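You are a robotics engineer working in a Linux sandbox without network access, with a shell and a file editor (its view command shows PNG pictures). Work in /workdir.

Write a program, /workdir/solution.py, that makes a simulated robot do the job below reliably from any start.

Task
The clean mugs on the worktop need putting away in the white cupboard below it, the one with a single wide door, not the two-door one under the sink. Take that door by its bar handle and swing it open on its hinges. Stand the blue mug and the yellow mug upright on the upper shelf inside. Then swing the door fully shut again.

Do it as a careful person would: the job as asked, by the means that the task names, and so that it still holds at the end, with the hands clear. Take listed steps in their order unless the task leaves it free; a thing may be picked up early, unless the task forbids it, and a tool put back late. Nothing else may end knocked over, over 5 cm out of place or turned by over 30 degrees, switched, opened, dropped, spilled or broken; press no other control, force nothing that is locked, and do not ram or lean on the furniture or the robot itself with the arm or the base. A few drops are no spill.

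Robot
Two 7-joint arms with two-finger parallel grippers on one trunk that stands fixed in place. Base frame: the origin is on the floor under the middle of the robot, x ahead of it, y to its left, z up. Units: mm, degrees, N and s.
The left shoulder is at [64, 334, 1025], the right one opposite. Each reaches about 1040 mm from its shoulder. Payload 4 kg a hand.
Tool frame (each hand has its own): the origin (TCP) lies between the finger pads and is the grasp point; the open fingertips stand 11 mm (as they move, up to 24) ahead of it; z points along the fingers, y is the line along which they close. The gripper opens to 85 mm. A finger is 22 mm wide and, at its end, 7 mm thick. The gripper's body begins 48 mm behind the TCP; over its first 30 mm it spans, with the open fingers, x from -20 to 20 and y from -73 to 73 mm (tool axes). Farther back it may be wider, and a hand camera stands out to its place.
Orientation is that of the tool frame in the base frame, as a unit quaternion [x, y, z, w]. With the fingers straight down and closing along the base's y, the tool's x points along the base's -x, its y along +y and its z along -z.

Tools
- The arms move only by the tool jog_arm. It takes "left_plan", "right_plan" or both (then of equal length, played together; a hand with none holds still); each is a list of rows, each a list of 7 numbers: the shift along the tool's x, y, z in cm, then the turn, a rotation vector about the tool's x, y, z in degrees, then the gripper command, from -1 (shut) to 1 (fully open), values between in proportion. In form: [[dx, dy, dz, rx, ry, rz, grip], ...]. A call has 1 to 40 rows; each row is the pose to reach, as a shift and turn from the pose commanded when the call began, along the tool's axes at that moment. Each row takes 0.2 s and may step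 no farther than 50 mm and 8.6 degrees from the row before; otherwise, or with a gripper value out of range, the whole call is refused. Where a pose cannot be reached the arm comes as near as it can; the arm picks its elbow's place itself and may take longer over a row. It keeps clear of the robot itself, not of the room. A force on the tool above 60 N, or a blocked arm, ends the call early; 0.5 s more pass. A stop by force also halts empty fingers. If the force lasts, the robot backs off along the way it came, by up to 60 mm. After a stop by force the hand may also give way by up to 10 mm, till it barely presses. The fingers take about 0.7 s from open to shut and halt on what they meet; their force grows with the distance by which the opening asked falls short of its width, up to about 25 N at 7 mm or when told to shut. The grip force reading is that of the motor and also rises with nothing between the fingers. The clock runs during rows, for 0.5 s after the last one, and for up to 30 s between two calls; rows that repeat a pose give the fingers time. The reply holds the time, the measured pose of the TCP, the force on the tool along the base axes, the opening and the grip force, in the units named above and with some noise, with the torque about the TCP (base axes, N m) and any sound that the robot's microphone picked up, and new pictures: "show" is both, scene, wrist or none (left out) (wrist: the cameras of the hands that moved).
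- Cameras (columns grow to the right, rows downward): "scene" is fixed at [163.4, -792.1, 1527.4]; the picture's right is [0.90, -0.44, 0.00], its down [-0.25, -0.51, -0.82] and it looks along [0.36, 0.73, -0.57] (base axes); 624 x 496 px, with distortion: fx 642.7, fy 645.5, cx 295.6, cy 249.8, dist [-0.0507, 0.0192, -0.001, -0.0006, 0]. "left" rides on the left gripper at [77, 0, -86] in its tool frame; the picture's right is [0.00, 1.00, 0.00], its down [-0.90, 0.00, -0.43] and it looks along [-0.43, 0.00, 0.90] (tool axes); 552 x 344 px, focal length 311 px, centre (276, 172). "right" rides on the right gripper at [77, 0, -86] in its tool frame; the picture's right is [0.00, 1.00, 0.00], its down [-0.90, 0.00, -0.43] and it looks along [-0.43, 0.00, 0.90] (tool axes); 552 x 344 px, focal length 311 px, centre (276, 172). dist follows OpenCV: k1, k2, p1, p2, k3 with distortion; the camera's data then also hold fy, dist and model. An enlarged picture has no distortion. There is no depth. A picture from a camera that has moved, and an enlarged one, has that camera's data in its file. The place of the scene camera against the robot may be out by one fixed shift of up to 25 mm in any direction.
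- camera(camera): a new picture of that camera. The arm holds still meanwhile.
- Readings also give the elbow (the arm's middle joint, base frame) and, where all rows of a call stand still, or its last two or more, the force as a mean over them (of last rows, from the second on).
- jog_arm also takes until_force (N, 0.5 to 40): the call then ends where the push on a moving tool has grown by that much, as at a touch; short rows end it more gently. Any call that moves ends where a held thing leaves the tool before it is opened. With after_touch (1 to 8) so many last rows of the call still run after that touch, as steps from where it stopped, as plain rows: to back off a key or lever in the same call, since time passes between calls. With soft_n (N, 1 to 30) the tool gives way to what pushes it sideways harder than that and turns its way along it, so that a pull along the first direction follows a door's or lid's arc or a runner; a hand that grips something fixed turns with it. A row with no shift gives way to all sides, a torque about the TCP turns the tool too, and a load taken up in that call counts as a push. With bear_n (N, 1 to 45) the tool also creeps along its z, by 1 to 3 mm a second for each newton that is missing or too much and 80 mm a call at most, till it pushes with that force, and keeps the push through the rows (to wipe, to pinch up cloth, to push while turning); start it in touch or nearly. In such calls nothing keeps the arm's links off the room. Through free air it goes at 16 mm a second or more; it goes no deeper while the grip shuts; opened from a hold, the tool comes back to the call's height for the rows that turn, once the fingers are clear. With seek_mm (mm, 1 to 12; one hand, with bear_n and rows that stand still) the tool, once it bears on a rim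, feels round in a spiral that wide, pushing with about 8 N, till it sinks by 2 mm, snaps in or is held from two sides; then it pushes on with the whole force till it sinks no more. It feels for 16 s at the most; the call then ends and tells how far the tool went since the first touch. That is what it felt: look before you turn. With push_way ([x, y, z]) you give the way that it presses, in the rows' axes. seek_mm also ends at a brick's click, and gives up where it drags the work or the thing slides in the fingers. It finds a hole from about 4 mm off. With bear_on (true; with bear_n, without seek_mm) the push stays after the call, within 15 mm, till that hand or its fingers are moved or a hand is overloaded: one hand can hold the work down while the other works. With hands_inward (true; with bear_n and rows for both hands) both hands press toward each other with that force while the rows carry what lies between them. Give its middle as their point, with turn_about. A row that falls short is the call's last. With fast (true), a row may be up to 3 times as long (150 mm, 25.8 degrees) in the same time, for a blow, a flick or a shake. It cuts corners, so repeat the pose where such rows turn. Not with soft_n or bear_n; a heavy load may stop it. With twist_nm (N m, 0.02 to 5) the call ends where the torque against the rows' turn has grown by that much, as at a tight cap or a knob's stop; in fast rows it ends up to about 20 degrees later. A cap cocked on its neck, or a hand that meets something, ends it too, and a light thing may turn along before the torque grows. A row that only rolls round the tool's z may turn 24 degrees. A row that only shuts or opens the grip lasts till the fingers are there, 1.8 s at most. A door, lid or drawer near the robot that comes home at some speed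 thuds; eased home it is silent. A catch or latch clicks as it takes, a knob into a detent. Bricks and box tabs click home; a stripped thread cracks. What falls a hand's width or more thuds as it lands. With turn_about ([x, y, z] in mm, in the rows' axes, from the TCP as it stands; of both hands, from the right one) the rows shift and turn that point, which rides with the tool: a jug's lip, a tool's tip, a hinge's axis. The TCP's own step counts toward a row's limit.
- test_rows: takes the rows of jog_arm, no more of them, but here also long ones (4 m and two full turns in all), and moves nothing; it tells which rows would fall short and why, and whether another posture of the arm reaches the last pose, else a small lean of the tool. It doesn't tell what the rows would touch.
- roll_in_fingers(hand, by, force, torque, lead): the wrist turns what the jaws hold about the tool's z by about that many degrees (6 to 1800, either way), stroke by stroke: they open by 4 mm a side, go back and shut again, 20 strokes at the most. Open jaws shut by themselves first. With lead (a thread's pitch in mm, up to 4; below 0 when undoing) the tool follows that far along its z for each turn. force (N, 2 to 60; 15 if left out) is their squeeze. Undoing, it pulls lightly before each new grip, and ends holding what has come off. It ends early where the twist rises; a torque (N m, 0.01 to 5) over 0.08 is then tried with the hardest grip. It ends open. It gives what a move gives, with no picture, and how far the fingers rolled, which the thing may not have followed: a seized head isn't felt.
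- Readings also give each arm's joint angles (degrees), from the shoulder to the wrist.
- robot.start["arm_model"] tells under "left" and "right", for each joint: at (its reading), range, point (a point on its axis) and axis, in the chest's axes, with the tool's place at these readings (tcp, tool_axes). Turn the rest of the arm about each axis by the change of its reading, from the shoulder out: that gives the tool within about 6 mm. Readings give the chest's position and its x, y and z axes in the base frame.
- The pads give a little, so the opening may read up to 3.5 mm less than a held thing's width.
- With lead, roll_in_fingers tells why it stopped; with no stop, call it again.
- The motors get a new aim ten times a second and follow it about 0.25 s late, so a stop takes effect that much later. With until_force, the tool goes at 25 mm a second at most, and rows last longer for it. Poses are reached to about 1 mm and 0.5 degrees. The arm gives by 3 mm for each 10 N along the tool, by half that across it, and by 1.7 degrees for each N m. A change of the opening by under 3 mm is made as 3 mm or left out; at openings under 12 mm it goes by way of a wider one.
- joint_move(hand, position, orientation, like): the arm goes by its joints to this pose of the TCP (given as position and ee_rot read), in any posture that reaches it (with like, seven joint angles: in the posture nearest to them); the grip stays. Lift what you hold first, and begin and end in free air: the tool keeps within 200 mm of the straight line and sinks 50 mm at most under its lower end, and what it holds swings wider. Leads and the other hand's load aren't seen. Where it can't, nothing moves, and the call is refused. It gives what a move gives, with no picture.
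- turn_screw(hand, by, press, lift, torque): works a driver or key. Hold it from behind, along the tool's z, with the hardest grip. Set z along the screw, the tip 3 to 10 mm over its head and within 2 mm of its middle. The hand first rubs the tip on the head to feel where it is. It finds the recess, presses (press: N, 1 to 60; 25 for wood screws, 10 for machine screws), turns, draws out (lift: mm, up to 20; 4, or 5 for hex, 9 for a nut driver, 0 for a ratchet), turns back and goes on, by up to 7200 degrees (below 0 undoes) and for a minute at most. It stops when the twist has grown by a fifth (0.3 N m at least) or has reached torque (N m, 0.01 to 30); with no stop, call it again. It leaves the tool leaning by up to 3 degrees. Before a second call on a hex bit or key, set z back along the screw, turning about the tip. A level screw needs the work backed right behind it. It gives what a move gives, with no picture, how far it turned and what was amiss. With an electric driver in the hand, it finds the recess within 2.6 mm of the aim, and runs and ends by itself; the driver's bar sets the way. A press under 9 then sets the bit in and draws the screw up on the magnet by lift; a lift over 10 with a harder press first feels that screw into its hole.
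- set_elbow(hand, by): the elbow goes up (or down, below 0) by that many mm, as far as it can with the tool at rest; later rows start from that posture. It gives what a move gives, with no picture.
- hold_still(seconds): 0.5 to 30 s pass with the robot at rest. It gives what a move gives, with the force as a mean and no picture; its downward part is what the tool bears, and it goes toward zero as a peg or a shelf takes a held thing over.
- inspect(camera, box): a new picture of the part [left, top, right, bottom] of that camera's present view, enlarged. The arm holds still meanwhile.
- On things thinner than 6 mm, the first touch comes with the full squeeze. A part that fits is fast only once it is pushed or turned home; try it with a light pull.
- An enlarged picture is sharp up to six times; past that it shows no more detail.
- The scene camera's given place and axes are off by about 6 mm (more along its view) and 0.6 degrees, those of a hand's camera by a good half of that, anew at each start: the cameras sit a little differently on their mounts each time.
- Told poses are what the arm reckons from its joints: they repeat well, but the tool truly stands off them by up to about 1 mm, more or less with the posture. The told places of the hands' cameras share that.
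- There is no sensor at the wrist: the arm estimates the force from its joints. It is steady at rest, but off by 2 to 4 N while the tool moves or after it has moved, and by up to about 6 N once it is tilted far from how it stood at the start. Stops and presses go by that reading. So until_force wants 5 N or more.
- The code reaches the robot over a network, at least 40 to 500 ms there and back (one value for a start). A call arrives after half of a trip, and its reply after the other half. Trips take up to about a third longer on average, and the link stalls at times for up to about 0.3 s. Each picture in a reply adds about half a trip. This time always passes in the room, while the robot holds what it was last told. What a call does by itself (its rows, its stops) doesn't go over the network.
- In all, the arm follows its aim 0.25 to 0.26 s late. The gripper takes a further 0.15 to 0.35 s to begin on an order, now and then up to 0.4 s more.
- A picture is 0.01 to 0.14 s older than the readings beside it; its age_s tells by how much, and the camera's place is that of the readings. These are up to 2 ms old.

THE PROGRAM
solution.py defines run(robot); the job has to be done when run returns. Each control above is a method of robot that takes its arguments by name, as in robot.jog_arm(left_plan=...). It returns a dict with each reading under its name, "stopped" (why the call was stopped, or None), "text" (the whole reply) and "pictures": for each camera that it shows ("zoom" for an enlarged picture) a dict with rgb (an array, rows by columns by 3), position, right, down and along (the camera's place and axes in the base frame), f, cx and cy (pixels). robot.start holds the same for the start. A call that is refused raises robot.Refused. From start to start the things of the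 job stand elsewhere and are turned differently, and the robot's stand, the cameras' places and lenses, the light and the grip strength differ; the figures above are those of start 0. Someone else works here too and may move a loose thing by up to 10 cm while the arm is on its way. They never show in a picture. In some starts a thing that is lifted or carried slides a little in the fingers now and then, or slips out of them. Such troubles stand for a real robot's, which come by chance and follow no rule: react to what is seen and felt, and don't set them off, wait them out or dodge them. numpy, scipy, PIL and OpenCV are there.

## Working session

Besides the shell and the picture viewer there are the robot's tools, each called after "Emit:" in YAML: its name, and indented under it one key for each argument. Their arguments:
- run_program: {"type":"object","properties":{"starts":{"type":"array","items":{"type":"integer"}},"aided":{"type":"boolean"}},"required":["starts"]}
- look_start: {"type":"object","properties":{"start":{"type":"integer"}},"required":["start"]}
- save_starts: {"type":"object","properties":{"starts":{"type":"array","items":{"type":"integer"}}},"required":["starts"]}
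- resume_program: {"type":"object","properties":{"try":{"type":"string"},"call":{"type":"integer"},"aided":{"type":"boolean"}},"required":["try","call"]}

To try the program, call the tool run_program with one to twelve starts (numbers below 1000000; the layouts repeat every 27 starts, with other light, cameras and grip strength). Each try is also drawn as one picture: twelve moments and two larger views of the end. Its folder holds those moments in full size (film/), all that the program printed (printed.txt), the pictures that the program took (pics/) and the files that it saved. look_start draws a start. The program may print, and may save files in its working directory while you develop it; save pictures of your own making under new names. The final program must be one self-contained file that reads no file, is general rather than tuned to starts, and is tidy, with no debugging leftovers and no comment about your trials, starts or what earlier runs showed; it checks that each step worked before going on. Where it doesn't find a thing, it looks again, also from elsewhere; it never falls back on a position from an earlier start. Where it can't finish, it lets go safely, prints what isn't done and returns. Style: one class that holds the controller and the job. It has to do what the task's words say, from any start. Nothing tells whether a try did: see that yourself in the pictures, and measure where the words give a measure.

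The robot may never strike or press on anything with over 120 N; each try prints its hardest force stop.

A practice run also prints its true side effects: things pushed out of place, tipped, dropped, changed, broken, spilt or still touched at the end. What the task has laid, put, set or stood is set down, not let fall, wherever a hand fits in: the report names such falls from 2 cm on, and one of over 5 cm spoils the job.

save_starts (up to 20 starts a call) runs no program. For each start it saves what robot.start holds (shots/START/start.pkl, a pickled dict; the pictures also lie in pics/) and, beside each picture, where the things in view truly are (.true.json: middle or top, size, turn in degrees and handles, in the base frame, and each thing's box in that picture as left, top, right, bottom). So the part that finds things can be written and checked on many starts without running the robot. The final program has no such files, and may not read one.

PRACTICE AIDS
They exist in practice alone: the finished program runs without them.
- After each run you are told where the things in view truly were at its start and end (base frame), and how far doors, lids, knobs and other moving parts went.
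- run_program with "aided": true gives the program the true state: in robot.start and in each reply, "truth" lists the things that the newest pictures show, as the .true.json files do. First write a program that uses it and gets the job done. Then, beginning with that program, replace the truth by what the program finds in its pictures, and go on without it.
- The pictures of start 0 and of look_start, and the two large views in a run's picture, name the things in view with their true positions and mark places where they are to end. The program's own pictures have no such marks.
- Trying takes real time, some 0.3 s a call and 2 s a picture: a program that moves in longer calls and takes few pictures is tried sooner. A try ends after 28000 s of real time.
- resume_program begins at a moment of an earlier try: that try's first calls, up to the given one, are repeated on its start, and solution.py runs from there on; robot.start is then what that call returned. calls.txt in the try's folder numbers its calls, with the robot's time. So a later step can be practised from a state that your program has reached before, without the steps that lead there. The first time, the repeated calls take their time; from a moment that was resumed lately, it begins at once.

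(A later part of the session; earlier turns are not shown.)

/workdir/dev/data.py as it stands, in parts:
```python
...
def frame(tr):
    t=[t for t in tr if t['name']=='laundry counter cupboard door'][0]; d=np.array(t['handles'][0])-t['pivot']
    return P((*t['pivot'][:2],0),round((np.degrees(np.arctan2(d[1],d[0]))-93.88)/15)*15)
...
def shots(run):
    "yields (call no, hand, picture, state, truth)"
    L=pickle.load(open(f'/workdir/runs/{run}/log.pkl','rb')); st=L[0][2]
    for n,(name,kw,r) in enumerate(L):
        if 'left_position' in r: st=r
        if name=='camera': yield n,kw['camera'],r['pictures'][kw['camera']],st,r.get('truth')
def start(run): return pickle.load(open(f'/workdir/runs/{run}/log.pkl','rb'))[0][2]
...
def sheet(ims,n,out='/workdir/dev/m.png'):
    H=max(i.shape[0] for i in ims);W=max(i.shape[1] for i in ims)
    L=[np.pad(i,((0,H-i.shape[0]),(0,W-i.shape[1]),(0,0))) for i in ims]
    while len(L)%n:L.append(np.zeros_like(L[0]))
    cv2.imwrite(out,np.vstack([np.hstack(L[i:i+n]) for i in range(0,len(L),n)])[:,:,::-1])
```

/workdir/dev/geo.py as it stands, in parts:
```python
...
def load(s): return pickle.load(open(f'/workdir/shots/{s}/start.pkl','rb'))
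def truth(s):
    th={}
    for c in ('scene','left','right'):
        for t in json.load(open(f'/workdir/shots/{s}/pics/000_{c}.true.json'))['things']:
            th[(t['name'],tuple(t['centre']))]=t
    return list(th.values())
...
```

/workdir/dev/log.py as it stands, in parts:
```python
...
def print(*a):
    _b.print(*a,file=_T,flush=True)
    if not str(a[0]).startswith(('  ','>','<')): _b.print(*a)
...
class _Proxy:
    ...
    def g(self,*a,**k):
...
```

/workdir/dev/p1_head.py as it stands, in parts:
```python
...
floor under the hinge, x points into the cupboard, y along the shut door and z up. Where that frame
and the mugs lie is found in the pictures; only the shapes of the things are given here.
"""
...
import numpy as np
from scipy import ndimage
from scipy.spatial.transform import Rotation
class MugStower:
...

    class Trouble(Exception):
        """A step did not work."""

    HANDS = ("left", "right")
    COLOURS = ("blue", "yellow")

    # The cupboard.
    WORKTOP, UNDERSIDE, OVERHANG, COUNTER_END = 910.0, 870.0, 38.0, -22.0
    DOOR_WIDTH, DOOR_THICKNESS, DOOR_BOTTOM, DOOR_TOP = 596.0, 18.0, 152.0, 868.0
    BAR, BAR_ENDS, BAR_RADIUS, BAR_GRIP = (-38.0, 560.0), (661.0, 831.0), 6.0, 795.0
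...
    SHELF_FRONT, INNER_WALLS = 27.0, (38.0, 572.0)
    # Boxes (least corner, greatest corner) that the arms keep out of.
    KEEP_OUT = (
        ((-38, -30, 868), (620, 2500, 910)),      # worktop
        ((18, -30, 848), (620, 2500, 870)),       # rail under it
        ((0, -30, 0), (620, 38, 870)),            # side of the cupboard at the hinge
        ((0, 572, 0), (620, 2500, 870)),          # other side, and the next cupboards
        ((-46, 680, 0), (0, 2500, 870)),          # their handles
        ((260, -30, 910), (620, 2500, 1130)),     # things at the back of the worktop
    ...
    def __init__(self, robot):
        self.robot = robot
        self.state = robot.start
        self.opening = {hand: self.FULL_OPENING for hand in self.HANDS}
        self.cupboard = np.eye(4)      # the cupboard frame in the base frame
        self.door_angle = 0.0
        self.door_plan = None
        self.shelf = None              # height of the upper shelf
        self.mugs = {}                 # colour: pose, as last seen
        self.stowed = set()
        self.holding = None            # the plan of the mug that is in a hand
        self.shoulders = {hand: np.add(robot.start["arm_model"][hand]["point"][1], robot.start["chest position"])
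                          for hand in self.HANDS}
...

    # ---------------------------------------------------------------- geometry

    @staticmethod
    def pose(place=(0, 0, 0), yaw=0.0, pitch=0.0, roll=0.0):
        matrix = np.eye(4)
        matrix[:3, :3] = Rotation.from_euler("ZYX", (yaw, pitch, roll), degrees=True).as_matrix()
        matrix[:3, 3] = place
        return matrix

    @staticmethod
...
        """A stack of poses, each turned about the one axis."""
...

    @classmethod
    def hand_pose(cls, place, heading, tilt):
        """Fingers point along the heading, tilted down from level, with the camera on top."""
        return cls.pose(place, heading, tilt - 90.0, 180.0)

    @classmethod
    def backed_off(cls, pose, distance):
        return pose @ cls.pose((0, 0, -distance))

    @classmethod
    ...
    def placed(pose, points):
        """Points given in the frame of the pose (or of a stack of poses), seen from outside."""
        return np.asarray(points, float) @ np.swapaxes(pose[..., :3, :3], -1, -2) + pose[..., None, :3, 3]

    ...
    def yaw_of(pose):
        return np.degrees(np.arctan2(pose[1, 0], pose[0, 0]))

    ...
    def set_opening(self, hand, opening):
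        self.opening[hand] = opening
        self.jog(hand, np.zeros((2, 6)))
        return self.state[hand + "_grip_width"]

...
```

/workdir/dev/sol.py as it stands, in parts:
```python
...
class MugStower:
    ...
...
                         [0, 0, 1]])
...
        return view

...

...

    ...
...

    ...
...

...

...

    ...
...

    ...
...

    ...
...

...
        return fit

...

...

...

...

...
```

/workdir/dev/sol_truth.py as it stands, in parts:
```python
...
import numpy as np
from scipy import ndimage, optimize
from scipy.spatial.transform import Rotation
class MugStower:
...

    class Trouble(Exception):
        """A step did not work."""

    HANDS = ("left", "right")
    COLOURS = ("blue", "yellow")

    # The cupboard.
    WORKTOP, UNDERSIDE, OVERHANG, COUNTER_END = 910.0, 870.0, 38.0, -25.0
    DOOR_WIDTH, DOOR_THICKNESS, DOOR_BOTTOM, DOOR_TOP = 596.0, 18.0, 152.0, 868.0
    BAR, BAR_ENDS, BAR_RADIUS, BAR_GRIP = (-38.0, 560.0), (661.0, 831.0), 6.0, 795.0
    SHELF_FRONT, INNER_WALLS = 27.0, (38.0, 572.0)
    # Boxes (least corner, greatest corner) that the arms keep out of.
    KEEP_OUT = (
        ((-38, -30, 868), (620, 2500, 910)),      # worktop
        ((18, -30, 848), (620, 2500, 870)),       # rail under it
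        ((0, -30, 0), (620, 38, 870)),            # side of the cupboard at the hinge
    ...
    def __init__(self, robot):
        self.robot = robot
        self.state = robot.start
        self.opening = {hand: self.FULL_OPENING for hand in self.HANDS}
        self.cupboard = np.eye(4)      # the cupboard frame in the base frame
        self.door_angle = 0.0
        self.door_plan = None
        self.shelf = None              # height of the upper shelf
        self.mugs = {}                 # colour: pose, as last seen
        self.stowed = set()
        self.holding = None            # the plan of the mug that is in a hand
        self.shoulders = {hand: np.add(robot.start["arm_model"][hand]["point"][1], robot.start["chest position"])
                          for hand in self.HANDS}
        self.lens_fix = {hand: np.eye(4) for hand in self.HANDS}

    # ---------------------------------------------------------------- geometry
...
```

View /workdir/dev/m.png

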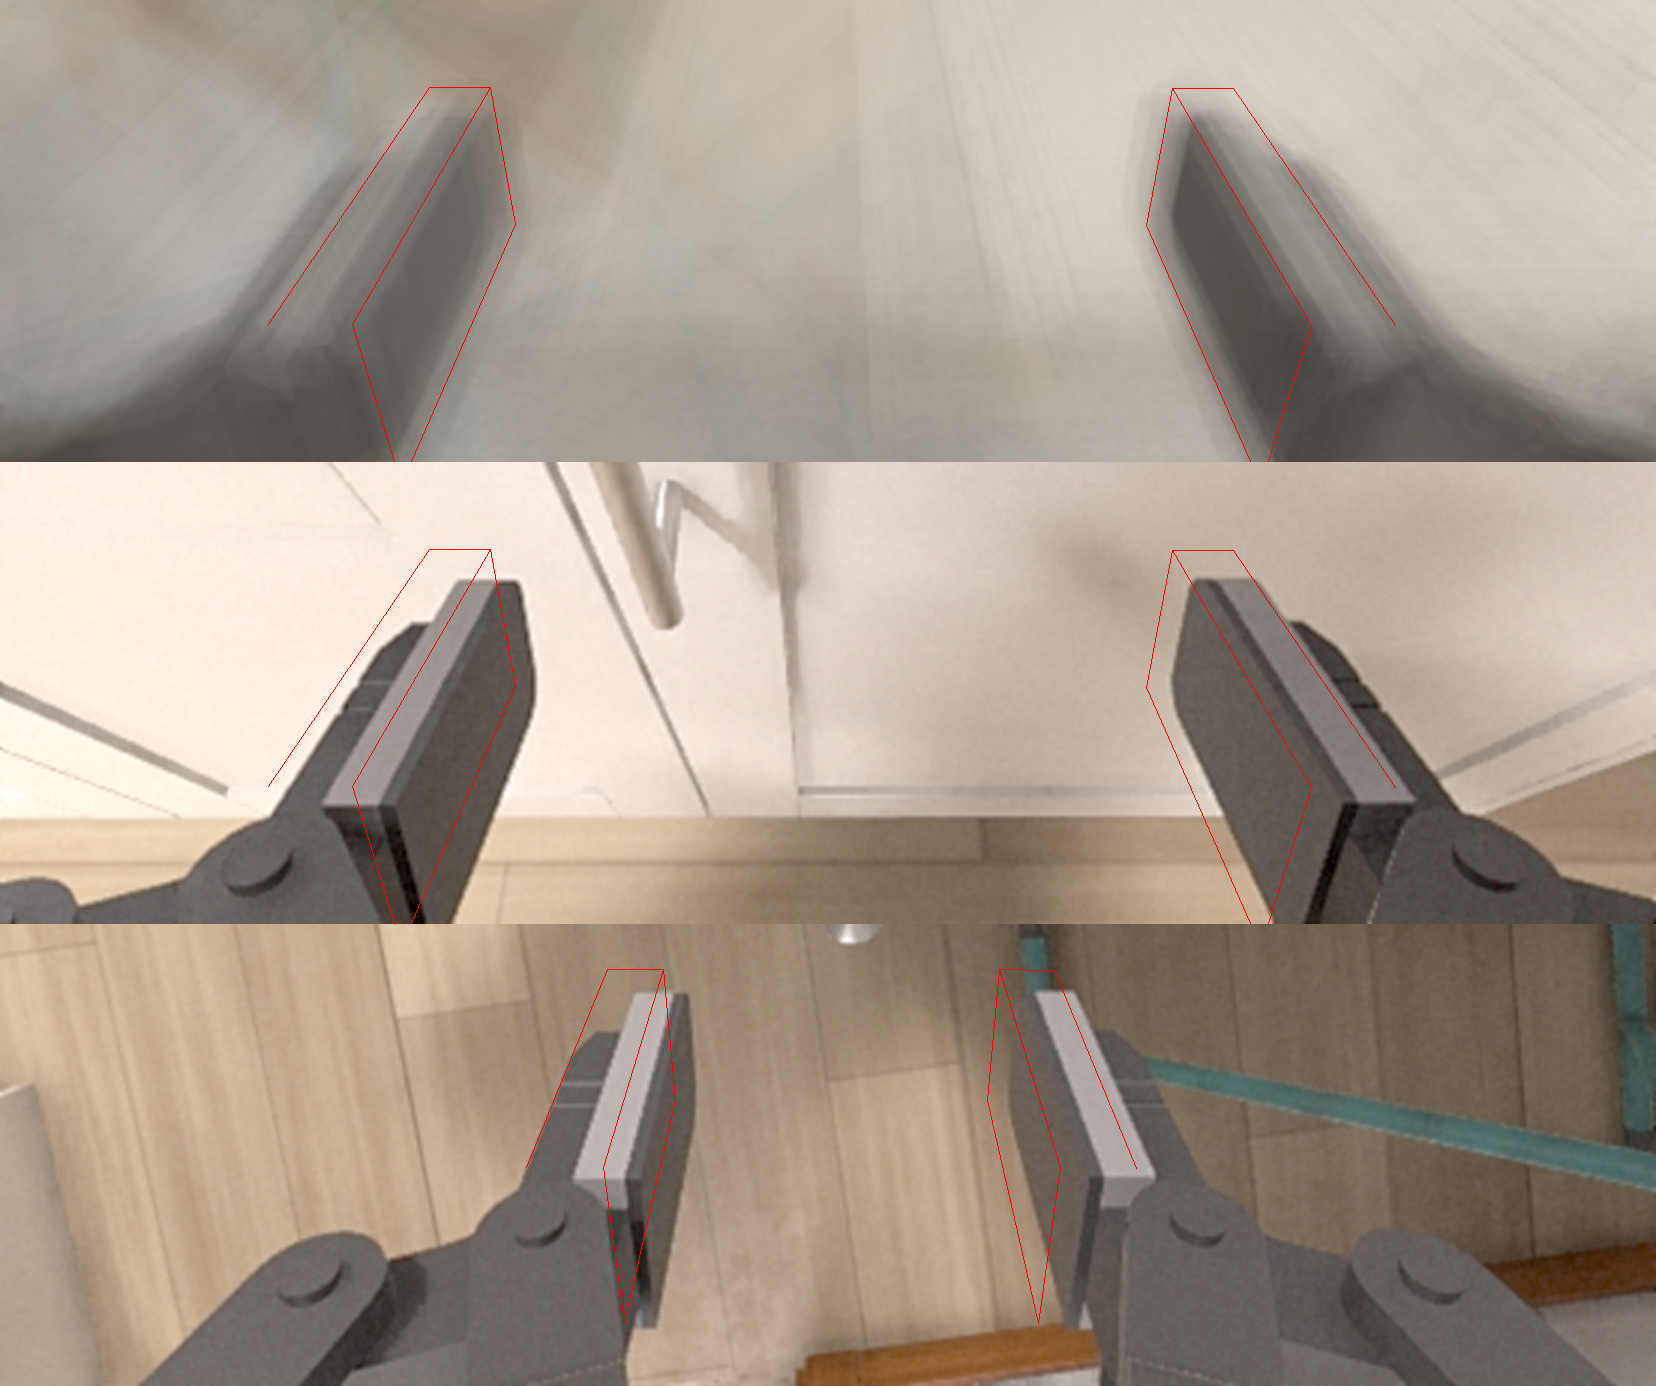

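```bash
cd /workdir/dev; cat > p2_see.py <<'E'

    # ---------------------------------------------------------------- pictures

    def look(self, camera):
        return self.view_of(camera, self.robot.camera(camera=camera)["pictures"][camera])

    def view_of(self, camera, picture):
        """A picture with its camera. Its light is on a log scale, and NaN where fingers hide the room."""
        lens = np.array([[picture["f"], 0, picture["cx"]], [0, picture.get("fy", picture["f"]), picture["cy"]],
                         [0, 0, 1]])
        rgb = cv2.undistort(picture["rgb"], lens, np.array(picture.get("dist", np.zeros(5)), float))
        view = SimpleNamespace(lens=lens, place=self.pose(picture["position"]), light=np.log(rgb + np.float32(8)))
        view.place[:3, :3] = np.transpose([picture["right"], picture["down"], picture["along"]])
        if camera in self.HANDS:
            view.place[:3, 3] += (self.cupboard @ self.tool(camera))[:3, :3] @ self.camera_shift(camera, view)
            view.light[self.finger_mask(camera, view)] = np.nan
        return view

    def camera_shift(self, hand, view):
        """How far a hand's camera sits off its told place. The open fingers show it in the first picture."""
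        if hand not in self.shifts:
            red, tool = cv2.GaussianBlur(view.light[..., 0], (0, 0), 0.8), self.tool(hand)
            inner = self.state[hand + "_grip_width"] / 2
            corners = np.array([(11, inner + 7, 5), (11, inner + 7, 11), (11, inner, 11), (-11, inner, 11),
                                (-11, inner, -20)])
            outlines = [self.line(*edge, 1.5) for pad in (corners, corners[::-1] * (1, -1, 1))
                        for edge in zip(pad, pad[1:])]

            def fit(shifts, reach):
                tools = tool @ self.poses(-shifts)
                return sum(self.tally(self.step(view, red, tools, outline, reach), 0.5) for outline in outlines)
            self.shifts[hand] = self.searched(fit, (0, 0, 0), (10, 10, 10), (1, 1, 1))[0]
        return self.shifts[hand]

    def finger_mask(self, hand, view):
        inner = self.state[hand + "_grip_width"] / 2
        tip = 25 - 13 * (inner / 42.5) ** 2
        pad = itertools.product((-12, 12), (inner - 1, inner + 10), (tip, tip - 42))
        back = itertools.product((-9, 9), (inner + 8, inner + 16), (tip - 6, tip - 42))
        links = itertools.product((-20, 20), (inner, inner + 18), (tip - 39, tip - 50))
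        arms = itertools.product((-20, 20), (inner + 10, inner + 48), (tip - 54, tip - 62))
        mask = np.zeros(view.light.shape[:2], np.uint8)
        for part, side in itertools.product([list(pad), list(back), list(links), list(arms)], (-1, 1)):
            corners = self.projected(view, self.tool(hand), np.multiply(part, (1, side, 1)))
            cv2.fillConvexPoly(mask, cv2.convexHull(corners.round().astype(np.int32)), 1)
        return mask > 0

    def projected(self, view, poses, points):
        """Pixels of points given in the frame of a pose, or of each of a stack of poses."""
        seen = self.placed(np.linalg.inv(view.place) @ self.cupboard @ poses, points)
        return seen @ view.lens[:2].T / np.where(seen[..., 2:] > 10, seen[..., 2:], np.nan)

    def eye(self, view):
        return (np.linalg.inv(self.cupboard) @ view.place)[:3, 3]

    def across(self, view, image, poses, curve, offsets):
        """The image along a curve, for each pose; one array for each offset to the curve's left."""
        pixels = self.projected(view, poses, curve)
        along = np.diff(pixels, axis=1)
        left = along[..., ::-1] * (1, -1) / (np.linalg.norm(along, axis=-1, keepdims=True) + 1e-6)
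        spots = [np.nan_to_num(pixels[:, 1:] - along / 2 + left * offset, nan=-9.0) for offset in offsets]
        return [cv2.remap(image, spot.astype(np.float32), None, cv2.INTER_LINEAR, borderValue=(np.nan,) * 3)
                for spot in spots]

    def step(self, view, image, poses, curve, reach):
        """How much brighter the image is on the left of the curve; for colours, how different."""
        left, right = self.across(view, image, poses, curve, (reach, -reach))
        return left - right if image.ndim == 2 else np.linalg.norm(left - right, axis=-1)

    def ridge(self, view, image, poses, curve, reach):
        """How much brighter the image is on the curve than beside it."""
        left, middle, right = self.across(view, image, poses, curve, (reach + 2, 0, -reach - 2))
        return middle - (left + right) / 2

    @staticmethod
    def tally(responses, scale):
        """The count of the pieces of a curve that respond by the scale or more."""
        return np.nansum(np.tanh(responses / scale), axis=1)

    @staticmethod
    def line(start, end, spacing):
        return np.linspace(start, end, int(np.linalg.norm(np.subtract(end, start)) / spacing) + 2)

    @staticmethod
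    def circle(radius, height):
        angles = np.linspace(0, 2 * np.pi, 49)
        return np.c_[radius * np.cos(angles), radius * np.sin(angles), np.full(49, height)]

    @staticmethod
    def searched(fit, centre, spans, steps):
        """Where fit(candidates, reach in pixels) is best: on a wide grid, then on finer ones."""
        steps = np.array(steps, float)
        for reach in (4.0, 3.0, 2.0, 1.5):
            axes = [step * np.arange(-round(span / step), round(span / step) + 1) for span, step in zip(spans, steps)]
            grid = centre + np.stack(np.meshgrid(*axes), axis=-1).reshape(-1, len(axes))
            scores = np.concatenate([fit(grid[first:first + 4000], reach) for first in range(0, len(grid), 4000)])
            centre, spans, steps = grid[np.argmax(scores)], 1.5 * steps, steps / 2
        return centre, scores.max()

    # ---------------------------------------------------------------- seeing the cupboard

    def front_fit(self, view):
        """A measure of how well the edges of the counter's front fit the view, for poses of the cupboard."""
        grey = view.light.mean(axis=-1)
        pale = cv2.GaussianBlur(view.light[..., 2] - view.light[..., 0], (0, 0), 1.0)
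        thin = cv2.GaussianBlur(cv2.morphologyEx(np.nan_to_num(grey, nan=4.0), cv2.MORPH_BLACKHAT, np.ones((7, 7))),
                                (0, 0), 1.2) + 0 * grey
        foot = self.line((0, 1400, self.DOOR_BOTTOM), (0, 40, self.DOOR_BOTTOM), 25)
        end = self.line((0, self.COUNTER_END, 20), (0, self.COUNTER_END, 800), 25)
        edge = self.line((-self.OVERHANG, 0, self.UNDERSIDE), (-self.OVERHANG, 1200, self.UNDERSIDE), 25)
        slits = [self.line((0, y, 180), (0, y, 800), 25) for y in self.DOOR_GAPS]
        bars = [self.line((x, y, low), (x, y, high), 12) for x, y, low, high in
                ((*self.BAR, *self.BAR_ENDS), *self.SINK_BARS)]

        def fit(poses, reach):
            return (self.tally(self.step(view, pale, poses, foot, reach), 0.2)
                    + self.tally(self.step(view, grey, poses, end, reach), 0.4)
                    + self.tally(self.step(view, grey, poses, edge, reach), 0.3) / 2
                    + sum(self.tally(self.ridge(view, thin, poses, slit, reach), 0.06) for slit in slits + bars))
        return fit

    def see_cupboard(self, views):
        """The cupboard's frame and how well it fits, from the foot of the doors and the edges above it."""
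        def frames(guesses):
            return self.poses(0 * guesses, guesses[:, 2]) @ self.poses(guesses * (1, 1, 0))

        yaws, distances = np.arange(-85.0, 86.0), np.arange(250.0, 1150.0, 6.0)
        foot = self.line((0, 900, self.DOOR_BOTTOM), (0, -900, self.DOOR_BOTTOM), 35)
        lines = frames(np.array([(distance, 0, yaw) for yaw in yaws for distance in distances]))
        support = sum(self.tally(self.step(view, view.light[..., 2] - view.light[..., 0], lines, foot, 3), 0.2)
                      for view in views).reshape(len(yaws), -1)
        peaks = np.argwhere(support == ndimage.maximum_filter(support, 9))
        fits = [self.front_fit(view) for view in views]
        found = [self.searched(lambda guesses, reach: sum(fit(frames(guesses), reach) for fit in fits),
                               (distances[column], -200, yaws[row]), (8, 1000, 0), (8, 5, 1))
                 for row, column in sorted(peaks, key=lambda peak: -support[tuple(peak)])[:8]]
        best, score = max(found, key=lambda result: result[1])
        return frames(best[None])[0], score

    def bar_fit(self, view, doors, reach):
        """How well the two sides of the bar fit the view, for poses of the door."""
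        sight = self.placed(np.linalg.inv(doors[len(doors) // 2]), [self.eye(view)])[0, :2] - self.BAR
        side = self.BAR_RADIUS * np.array((-sight[1], sight[0])) / np.hypot(*sight)
        return sum(self.tally(self.step(view, view.light, doors, self.line(
            (*self.BAR + sign * side, self.BAR_ENDS[0]), (*self.BAR + sign * side, self.BAR_ENDS[1]), 6), reach), 0.5)
            for sign in (-1, 1))

    def see_shut_door(self, views):
        """The shut door's pose from close views of its bar, and the share of the bar's outline seen there."""
        def doors(guesses):
            return self.poses((*self.BAR, 0) + guesses * (1, 1, 0), guesses[:, 2]) @ self.pose((*np.negative(self.BAR), 0))

        fits = [self.front_fit(view) for view in views]
        best, _ = self.searched(
            lambda guesses, reach: sum(fit(doors(guesses), reach) + self.bar_fit(view, doors(guesses), reach)
                                       for view, fit in zip(views, fits)), (0, 0, 0), (26, 26, 1.5), (2, 2, 0.75))
        door = doors(best[None])
        return door[0], min(self.bar_fit(view, door, 2.0)[0] for view in views) / 58
E
python - <<'E'
h=open('p1_head.py').read()
h=h.replace("""        self.lens_fix = {hand: np.eye(4) for hand in self.HANDS}
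""","""        self.shifts = {}               # hand: how far its camera sits off its told place
""")
h=h.replace("""    @classmethod
    def hand_pose(""","""    @staticmethod
    def poses(places, angles=0.0, axis="z"):
        \"\"\"A stack of poses, each turned about the one axis.\"\"\"
        stack = np.tile(np.eye(4), (len(places), 1, 1))
        stack[:, :3, :3] = Rotation.from_euler(axis, np.reshape(angles, (-1, 1)), degrees=True).as_matrix()
        stack[:, :3, 3] = places
        return stack

    @classmethod
    def hand_pose(""")
h=h.replace("910.0, 870.0, 38.0, -25.0","910.0, 870.0, 38.0, -22.0")
h=h.replace("""    SHELF_FRONT,""","""    DOOR_GAPS, SINK_BARS = (598.0, 1020.0), ((-38, 982, 510, 680), (-38, 1058, 510, 680))
    SHELF_FRONT,""")
h=h.replace("from scipy import ndimage, optimize","from scipy import ndimage")
open('p1_head.py','w').write(h)
E
cat > build.sh <<'E'
cd /workdir; cat dev/p1_head.py dev/p2_see.py dev/p3_job.py > dev/sol.py; cat dev/sol.py dev/log.py > solution.py
E
cat > t1.py <<'E'
from data import *
import time; from sol import MugStower as M
def mk(st):
    class R: start=st
    return M(R)
def err(F,C):
    E=np.linalg.inv(C)@F; return np.r_[(E@(-38,560,0,1))[:2]-(-38,560),M.yaw_of(E)]
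if __name__=='__main__':
  for s in map(int,sys.argv[1:]):
    st=load(s); m=mk(st); t=time.time()
    vs=[m.view_of(h,st['pictures'][h]) for h in m.HANDS]; t1=time.time()
    F,sc=m.see_cupboard(vs)
    print(s,*m.shifts.values(),'err',err(F,frame(truth(s))),'score %.0f'%sc,'%.1f %.1f'%(t1-t,time.time()-t1))
E
sh build.sh; python t1.py $(seq 0 17)
```

```text
0 [ -7.    7.5 -10.6] [-9.2 10.4 -2.8] err [ 1.9 11.1 -0.2] score 224 0.2 1.0
1 [-12.6 -10.1   1.1] [-7.   5.1 -4.5] err [ 1.9  8.1 -0.4] score 99 0.2 0.9
2 [ -6.8  11.4 -12.6] [ -8.6 -10.2  -8.1] err [ 1.6  7.8 -0.1] score 155 0.2 1.0
3 [ -4.8 -12.2 -12.6] [ -7.1 -10.8  -1.9] err [ -5.6 -16.3  -0.5] score 141 0.2 0.9
4 [-12.2  10.6   2.4] [-9.  -5.6 10.1] err [ -0.8 -17.7   0.5] score 114 0.2 1.0
5 [ -5.2  11.  -12.6] [-4.4 -8.5 -2.5] err [ 7.  13.6  0. ] score 169 0.2 1.0
6 [-7.5 12.1  1.4] [-3.9 -9.1 -5.5] err [ 0.6 14.   0.1] score 174 0.2 1.0
7 [-5.2 -7.5 -9. ] [ -6.8   8.8 -11.4] err [ -2.3 -15.5  -0.3] score 111 0.2 1.0
8 [-8.  -6.4 -3.1] [-3.1 10.4 -2.4] err [ 5.2 -6.7 -0.1] score 119 0.2 1.0
9 [ -8.1 -12.6  -0.8] [-8.4 -8.4 -0.1] err [  1.8 -14.1   0.4] score 227 0.2 1.0
10 [ 0.5 10.6 -9.1] [-9.8  9.4 -5. ] err [2.  7.4 0. ] score 217 0.2 1.0
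11 [-4.6 10.1 -7.2] [-1.1 10.9 -9.6] err [5.7 5.2 0.9] score 123 0.2 0.9
12 [-9.8  8.9 -0.9] [ -5.9   9.2 -12.4] err [ 6.5 11.4 -0.1] score 243 0.2 1.0
13 [ -8.  -11.2  -8.1] [-9.1 -9.9  4.9] err [ -3.2 -15.2  -0. ] score 150 0.2 1.0
14 [-11.2  10.   -5.9] [-10.8   9.8  -0.9] err [8.2 8.4 0.5] score 198 0.2 1.0
15 [-8.1 -5.  -8.6] [-5.5  8.5 -7.5] err [ 9.2  8.1 -0.6] score 89 0.2 1.0
16 [-11.9  -9.1   2.1] [-10.   -9.  -11.1] err [  2.  -10.8   0. ] score 187 0.2 1.0
17 [ -2.8 -12.4  -1.1] [ -5.5 -10.5  -6.4] err [ -2.1 -11.7  -0.9] score 109 0.2 1.0
```

```bash
cd /workdir/dev; sed -i 's/for pad in (corners, corners\[::-1\] \* (1, -1, 1))/for pad in (corners[::-1], corners * (1, -1, 1))/' p2_see.py; sh build.sh; python t1.py $(seq 0 17)
cat > t2.py <<'E'
from t1 import *
ims=[]
for run in RUNS:
    st=start(run); m=mk(st); C=frame(st['truth']); sh=list(shots(run))
    m.cupboard=m.see_cupboard([m.view_of(h,st['pictures'][h]) for h in m.HANDS])[0]
    vs=[]
    for n,h,p,s,tr in sh[:2]: m.state=s; vs.append(m.view_of(h,p))
    t=time.time(); D,q=m.see_shut_door(vs); t=time.time()-t
    sft=m.shifts.pop(h); m.view_of(h,p); sf2=m.shifts[h]; m.shifts[h]=sft
    e0=err(m.cupboard,C); m.cupboard=m.cupboard@D
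    out=''
    if not run.endswith('8'):
        n,h,p,s,tr=sh[-1]; m.state=s; v=m.view_of(h,p); D,q2=m.see_shut_door([v]); out='end',err(D,np.eye(4)),round(q2,2)
    print(run,sft,sf2,e0,'->',err(m.cupboard,C),'q %.2f %.1fs'%(q,t),*out)
    ims+=[np.nan_to_num(np.exp(x.light)-8,nan=255).astype(np.uint8) for x in (vs[0],v)]
sheet(ims[:6],3)
E
python t2.py
```

```text
0 [ 0.1 -3.1 -5.5] [ 5.9 -3.5 -7.4] err [-7.6 -0.5 -0.1] score 223 0.2 1.1
1 [-2.9 -0.2  6.1] [ 3.  -3.6  0.9] err [-1.2 -4.9  0.4] score 126 0.2 1.0
2 [ 2.2  0.5 -5.9] [-1.5  1.8  1.4] err [-4.1 -4.7  0.2] score 170 0.2 1.1
3 [-3.6  3.   5.8] [-0.4  0.9  4.4] err [-2.3 -1.9 -0.4] score 160 0.2 1.0
4 [ 6.  -5.2 -5.4] [0.9 3.5 6.9] err [-1.2  0.9 -0.9] score 150 0.2 1.1
5 [ 0.1 -1.8  5.4] [  8.1  -0.6 -12.1] err [-2.3 -1.   0.1] score 219 0.2 1.0
6 [-2.9 -1.1  2.6] [1.2 2.9 2.9] err [-2.7 -0.1  0.2] score 242 0.2 1.1
7 [ 0.   4.  -0.5] [ 1.6 -1.5 -1.5] err [-10.2  -2.7   0.7] score 143 0.2 1.0
8 [ 4.1  1.2 -5.6] [ 0.8 -1.8  1.8] err [-2.4 -4.4  0.2] score 213 0.2 1.1
9 [-1.4 -0.6  3.8] [ 4.  -0.2 -8.9] err [-6.7 -4.4  0.5] score 203 0.2 1.0
10 [ 5.4 -1.2 -2.2] [ 9.8 -7.5 -9.8] err [-12.9  -8.9  -0.5] score 178 0.2 1.1
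11 [ 8.9 -4.9 -7.1] [ 1.2 -3.1  2.1] err [-2.8  3.3 -0. ] score 150 0.2 1.0
12 [-1.1 -1.9  4.4] [-1.1 -2.2 -4.1] err [-0.4 -1.   0.1] score 241 0.2 1.1
13 [-1.5  0.6  1.4] [0.6 0.  1.8] err [-3.2 -2.5  0.2] score 165 0.2 1.0
14 [-0.6  0.1 -2.1] [-0.5  0.2  6.4] err [-2.1 -1.5  0.6] score 213 0.2 1.1
15 [ 2.1  3.8 -4.1] [ 1.  -3.   0.9] err [-7.3 -0.3 -0. ] score 165 0.2 1.0
16 [-1.4  0.5  6.4] [ 3.4 -1.2 -4.1] err [-10.  -2.   0.] score 213 0.2 1.1
17 [-0.5  1.5  4. ] [1.4 1.  0.8] err [-3.7 -1.  -0.1] score 148 0.2 1.0
007_start1 [ 3.  -3.6  0.9] [ 2.6 -3.4  0.6] [-1.2 -4.9  0.4] -> [-1.5 -0.1  0.1] q 0.43 0.2s end [3.8 0.5 0.3] 0.84
008_start0 [ 0.1 -3.1 -5.5] [ 0.  -3.6 -5.6] [-7.6 -0.5 -0.1] -> [-1.6 -1.7 -0.4] q 0.37 0.2s end [3.8 1.  0.5] 0.84
008_start2 [ 2.2  0.5 -5.9] [ 2.  -0.5 -6.4] [-4.1 -4.7  0.2] -> [ 3.7 -0.6 -0.2] q 0.64 0.2s end [ 1.2  0.5 -0.2] 0.8
008_start3 [-0.4  0.9  4.4] [0.  2.4 5.4] [-2.3 -1.9 -0.4] -> [-1.6 -0.2 -0.3] q 0.33 0.2s end [3.8 0.3 0.3] 0.42
008_start4 [0.9 3.5 6.9] [0.8 2.8 6.8] [-1.2  0.9 -0.9] -> [-0.8 -1.9 -0.1] q 0.26 0.3s end [3.5 1.5 0. ] 0.74
008_start5 [ 0.1 -1.8  5.4] [ 0.2 -0.5  4.9] [-2.3 -1.   0.1] -> [-0.8 -0.3 -0.2] q 0.41 0.3s end [1.2 0.8 0.2] 0.82
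008_start8 [ 4.1  1.2 -5.6] [ 3.5  1.5 -7. ] [-2.4 -4.4  0.2] -> [ 2.3  0.6 -0.1] q 0.81 0.3s
008_start13 [0.6 0.  1.8] [1.9 1.4 2. ] [-3.2 -2.5  0.2] -> [-1.2  0.   0.2] q 0.38 0.2s end [-2.2  0.5 -0.6] 0.82
008_start15 [ 1.  -3.   0.9] [ 1.4 -2.9  1.1] [-7.3 -0.3 -0. ] -> [ 1.4 -0.6 -0.2] q 0.66 0.2s end [ 1.  -0.5  0. ] 0.87
```

View /workdir/dev/m.png

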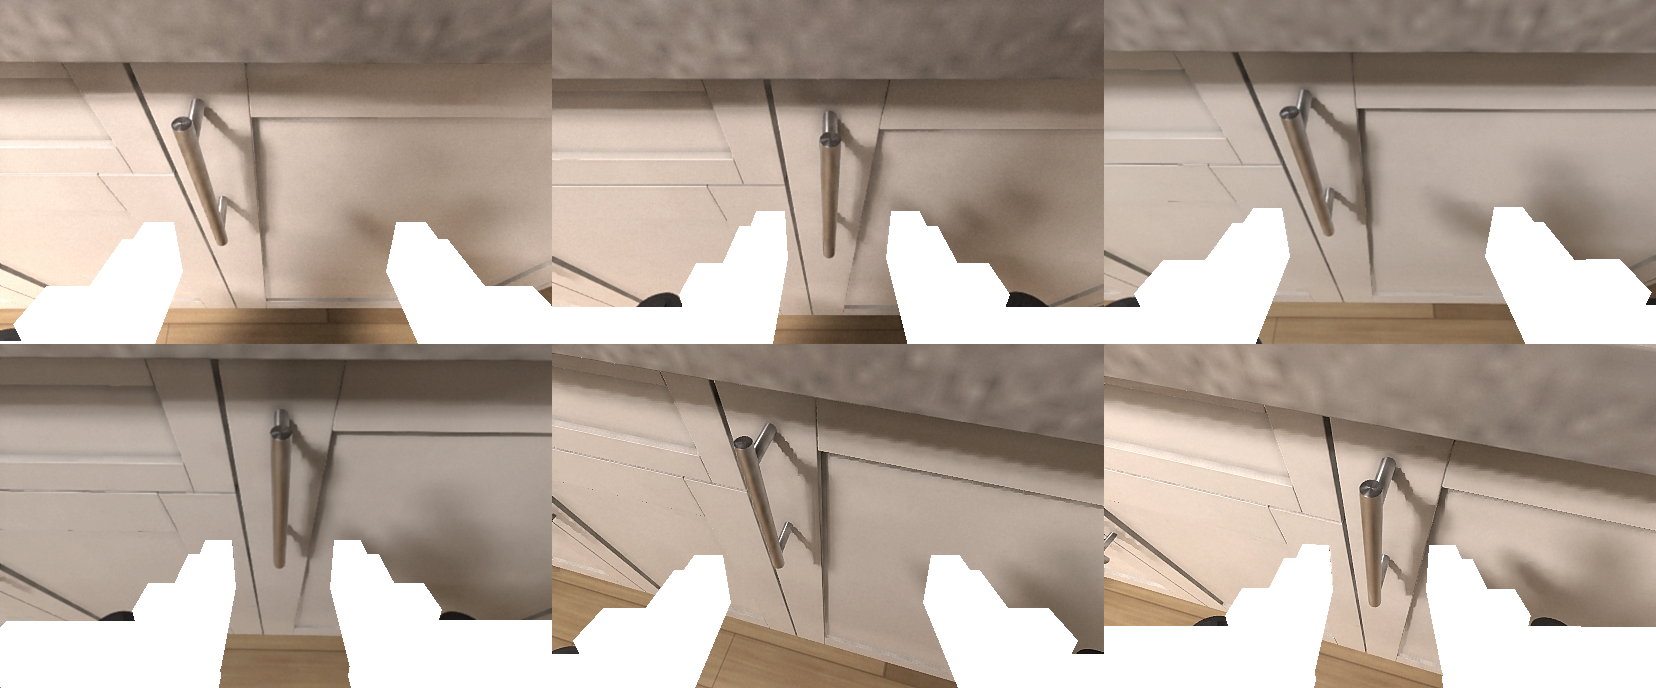

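```bash
cd /workdir/dev; cat > t3.py <<'E'
from t1 import *
R=[]
for run in RUNS:
    st=start(run); m=mk(st); C=frame(st['truth']); sh=list(shots(run))
    [m.view_of(h,st['pictures'][h]) for h in m.HANDS]; m.cupboard=C; vs=[]
    for n,h,p,s,tr in sh[:2]: m.state=s; vs.append(m.view_of(h,p))
    T=lambda g:m.poses(np.c_[g,np.zeros((len(g),3-g.shape[1]))])
    bar,q=m.searched(lambda g,r:sum(m.bar_fit(v,T(g),r) for v in vs),(0,0),(10,10),(1,1))
    G=[v.light.mean(-1) for v in vs]
    edge,_=m.searched(lambda g,r:sum(m.tally(m.step(v,y,T(g),m.line((-38,300,870),(-38,800,870),8),r),.6) for v,y in zip(vs,G)),(0,),(10,),(1,))
    gap,_=m.searched(lambda g,r:sum(m.tally(m.ridge(v,-y,T(g),m.line((0,598,200),(0,598,820),8),r),.5) for v,y in zip(vs,G)),(0,0),(10,10),(1,1))
    foot,_=m.searched(lambda g,r:sum(m.tally(m.step(v,v.light[...,2]-v.light[...,0],T(g),m.line((0,1000,152),(0,100,152),8),r),.4) for v,y in zip(vs,G)),(0,),(20,),(1,))
    R.append(np.r_[bar,q/116*100,edge,gap,foot]); print(run,R[-1],m.eye(vs[0]))
print(np.mean(R,0),np.std(R,0)); print([t for t in st['truth'] if t['name']=='laundry counter cupboard door'])
E
python t3.py
```

```text
007_start1 [ 1.1  1.5 68.5 -5.2  1.4  1.2  1.4] [-157.9  508.7  956.2]
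008_start0 [ 1.1 -0.2 59.2 -5.8  2.4 -1.   1.8] [-166.   506.3  957.2]
008_start2 [ 0.1  0.1 76.7 -0.2  4.2 -0.6 10.4] [-160.6  472.   959.3]
008_start3 [-1.6  9.4 52.9 -5.1  1.2  1.2  2.4] [-159.1  504.5  951.3]
008_start4 [-8.9 -1.4 60.2 -2.8  2.  -0.6  4.4] [-156.   501.8  951.4]
008_start5 [-11.1  -0.1  52.6  -3.6   2.2   0.5   1.4] [-156.2  508.1  952.4]
008_start8 [ 1.9  0.9 75.1 -1.4  3.5  0.2  6.4] [-159.3  472.1  960.5]
008_start13 [-7.4  5.8 65.4 -8.1  2.6  1.4 -2.6] [-160.1  505.3  953.6]
008_start15 [-0.4 -0.1 67.3 -3.9  2.2 -0.9  7.4] [-158.4  507.5  954.4]
[-2.8  1.8 64.2 -4.   2.4  0.2  3.6] [4.7 3.3 8.2 2.3 0.9 0.9 3.7]
[{'name': 'laundry counter cupboard door', 'centre': [662.0, 83.0, 510.0], 'handles': [[444.0, 235.0, 746.0]], 'moves': 'turns', 'axis': [0.0, 0.0, 1.0], 'pivot': [867.0, -134.0, 509.0], 'now': 0.0, 'shut_open': [0.0, 94.0]}]
```

```bash
cd /workdir/dev; cat > t4.py <<'E'
from t1 import *
D=[]
for run in RUNS:
    st=start(run); m=mk(st); C=frame(st['truth']); sh=list(shots(run))
    [m.view_of(h,st['pictures'][h]) for h in m.HANDS]; m.cupboard=C; vs=[]
    for n,h,p,s,tr in sh[:2]: m.state=s; vs.append(m.view_of(h,p))
    D.append((m,vs))
def bar(m,v,doors,w,scale,mode):
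    sight=m.eye(v)[:2]-m.BAR; side=np.array((-sight[1],sight[0],0))/np.hypot(*sight)
    axis=m.line((*m.BAR,665),(*m.BAR,825),5); im=(v.light@np.float32(w))
    a,b,c,d=(m.across(v,im,doors,axis+k*side,(0,))[0] for k in mode)
    return m.tally(np.minimum(a-b,d-c),scale) if len(w)==3 else 0
for w,scale in (((0,0,1),.3),((-1,0,1),.1),((-1,0,1.5),.2),((-1,0,2),.3)):
  for mode in ((-8,-3,3,8),(-7.5,-4,4,7.5)):
    R=[]
    for m,vs in D:
        T=lambda g:m.poses(np.c_[g,np.zeros(len(g))])
        b,q=m.searched(lambda g,r:sum(bar(m,v,T(g),w,scale,mode) for v in vs),(0,0),(26,26),(2,2)); R.append(np.r_[b,q/66*100])
    print(w,mode,np.mean(R,0),np.std(R,0),np.min(R,0))
E
python t4.py
```

```text
(0, 0, 1) (-8, -3, 3, 8) [-3.3 -0.6 75.1] [3.1 1.8 9.6] [-7.5 -3.8 62.5]
(0, 0, 1) (-7.5, -4, 4, 7.5) [-4.3 -1.1 62. ] [ 3.2  1.6 14. ] [-8.  -3.5 33.4]
(-1, 0, 1) (-8, -3, 3, 8) [-0.6  0.9 89.4] [1.1 0.7 1.9] [-2.2  0.  86.4]
(-1, 0, 1) (-7.5, -4, 4, 7.5) [-0.5  0.8 72.7] [0.8 0.7 3.9] [-1.8 -0.2 66.3]
(-1, 0, 1.5) (-8, -3, 3, 8) [-1.3  1.  88.1] [1.  0.6 4.4] [-2.8  0.  81.6]
(-1, 0, 1.5) (-7.5, -4, 4, 7.5) [-1.5  0.4 74.1] [1.9 1.  9. ] [-6.5 -2.  63.8]
(-1, 0, 2) (-8, -3, 3, 8) [-1.1  0.9 86.9] [1.2 0.6 5.9] [-2.5 -0.2 79.7]
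(-1, 0, 2) (-7.5, -4, 4, 7.5) [-2.3  0.  74.1] [2.5 1.5 9.8] [-7.  -3.2 60.3]
```

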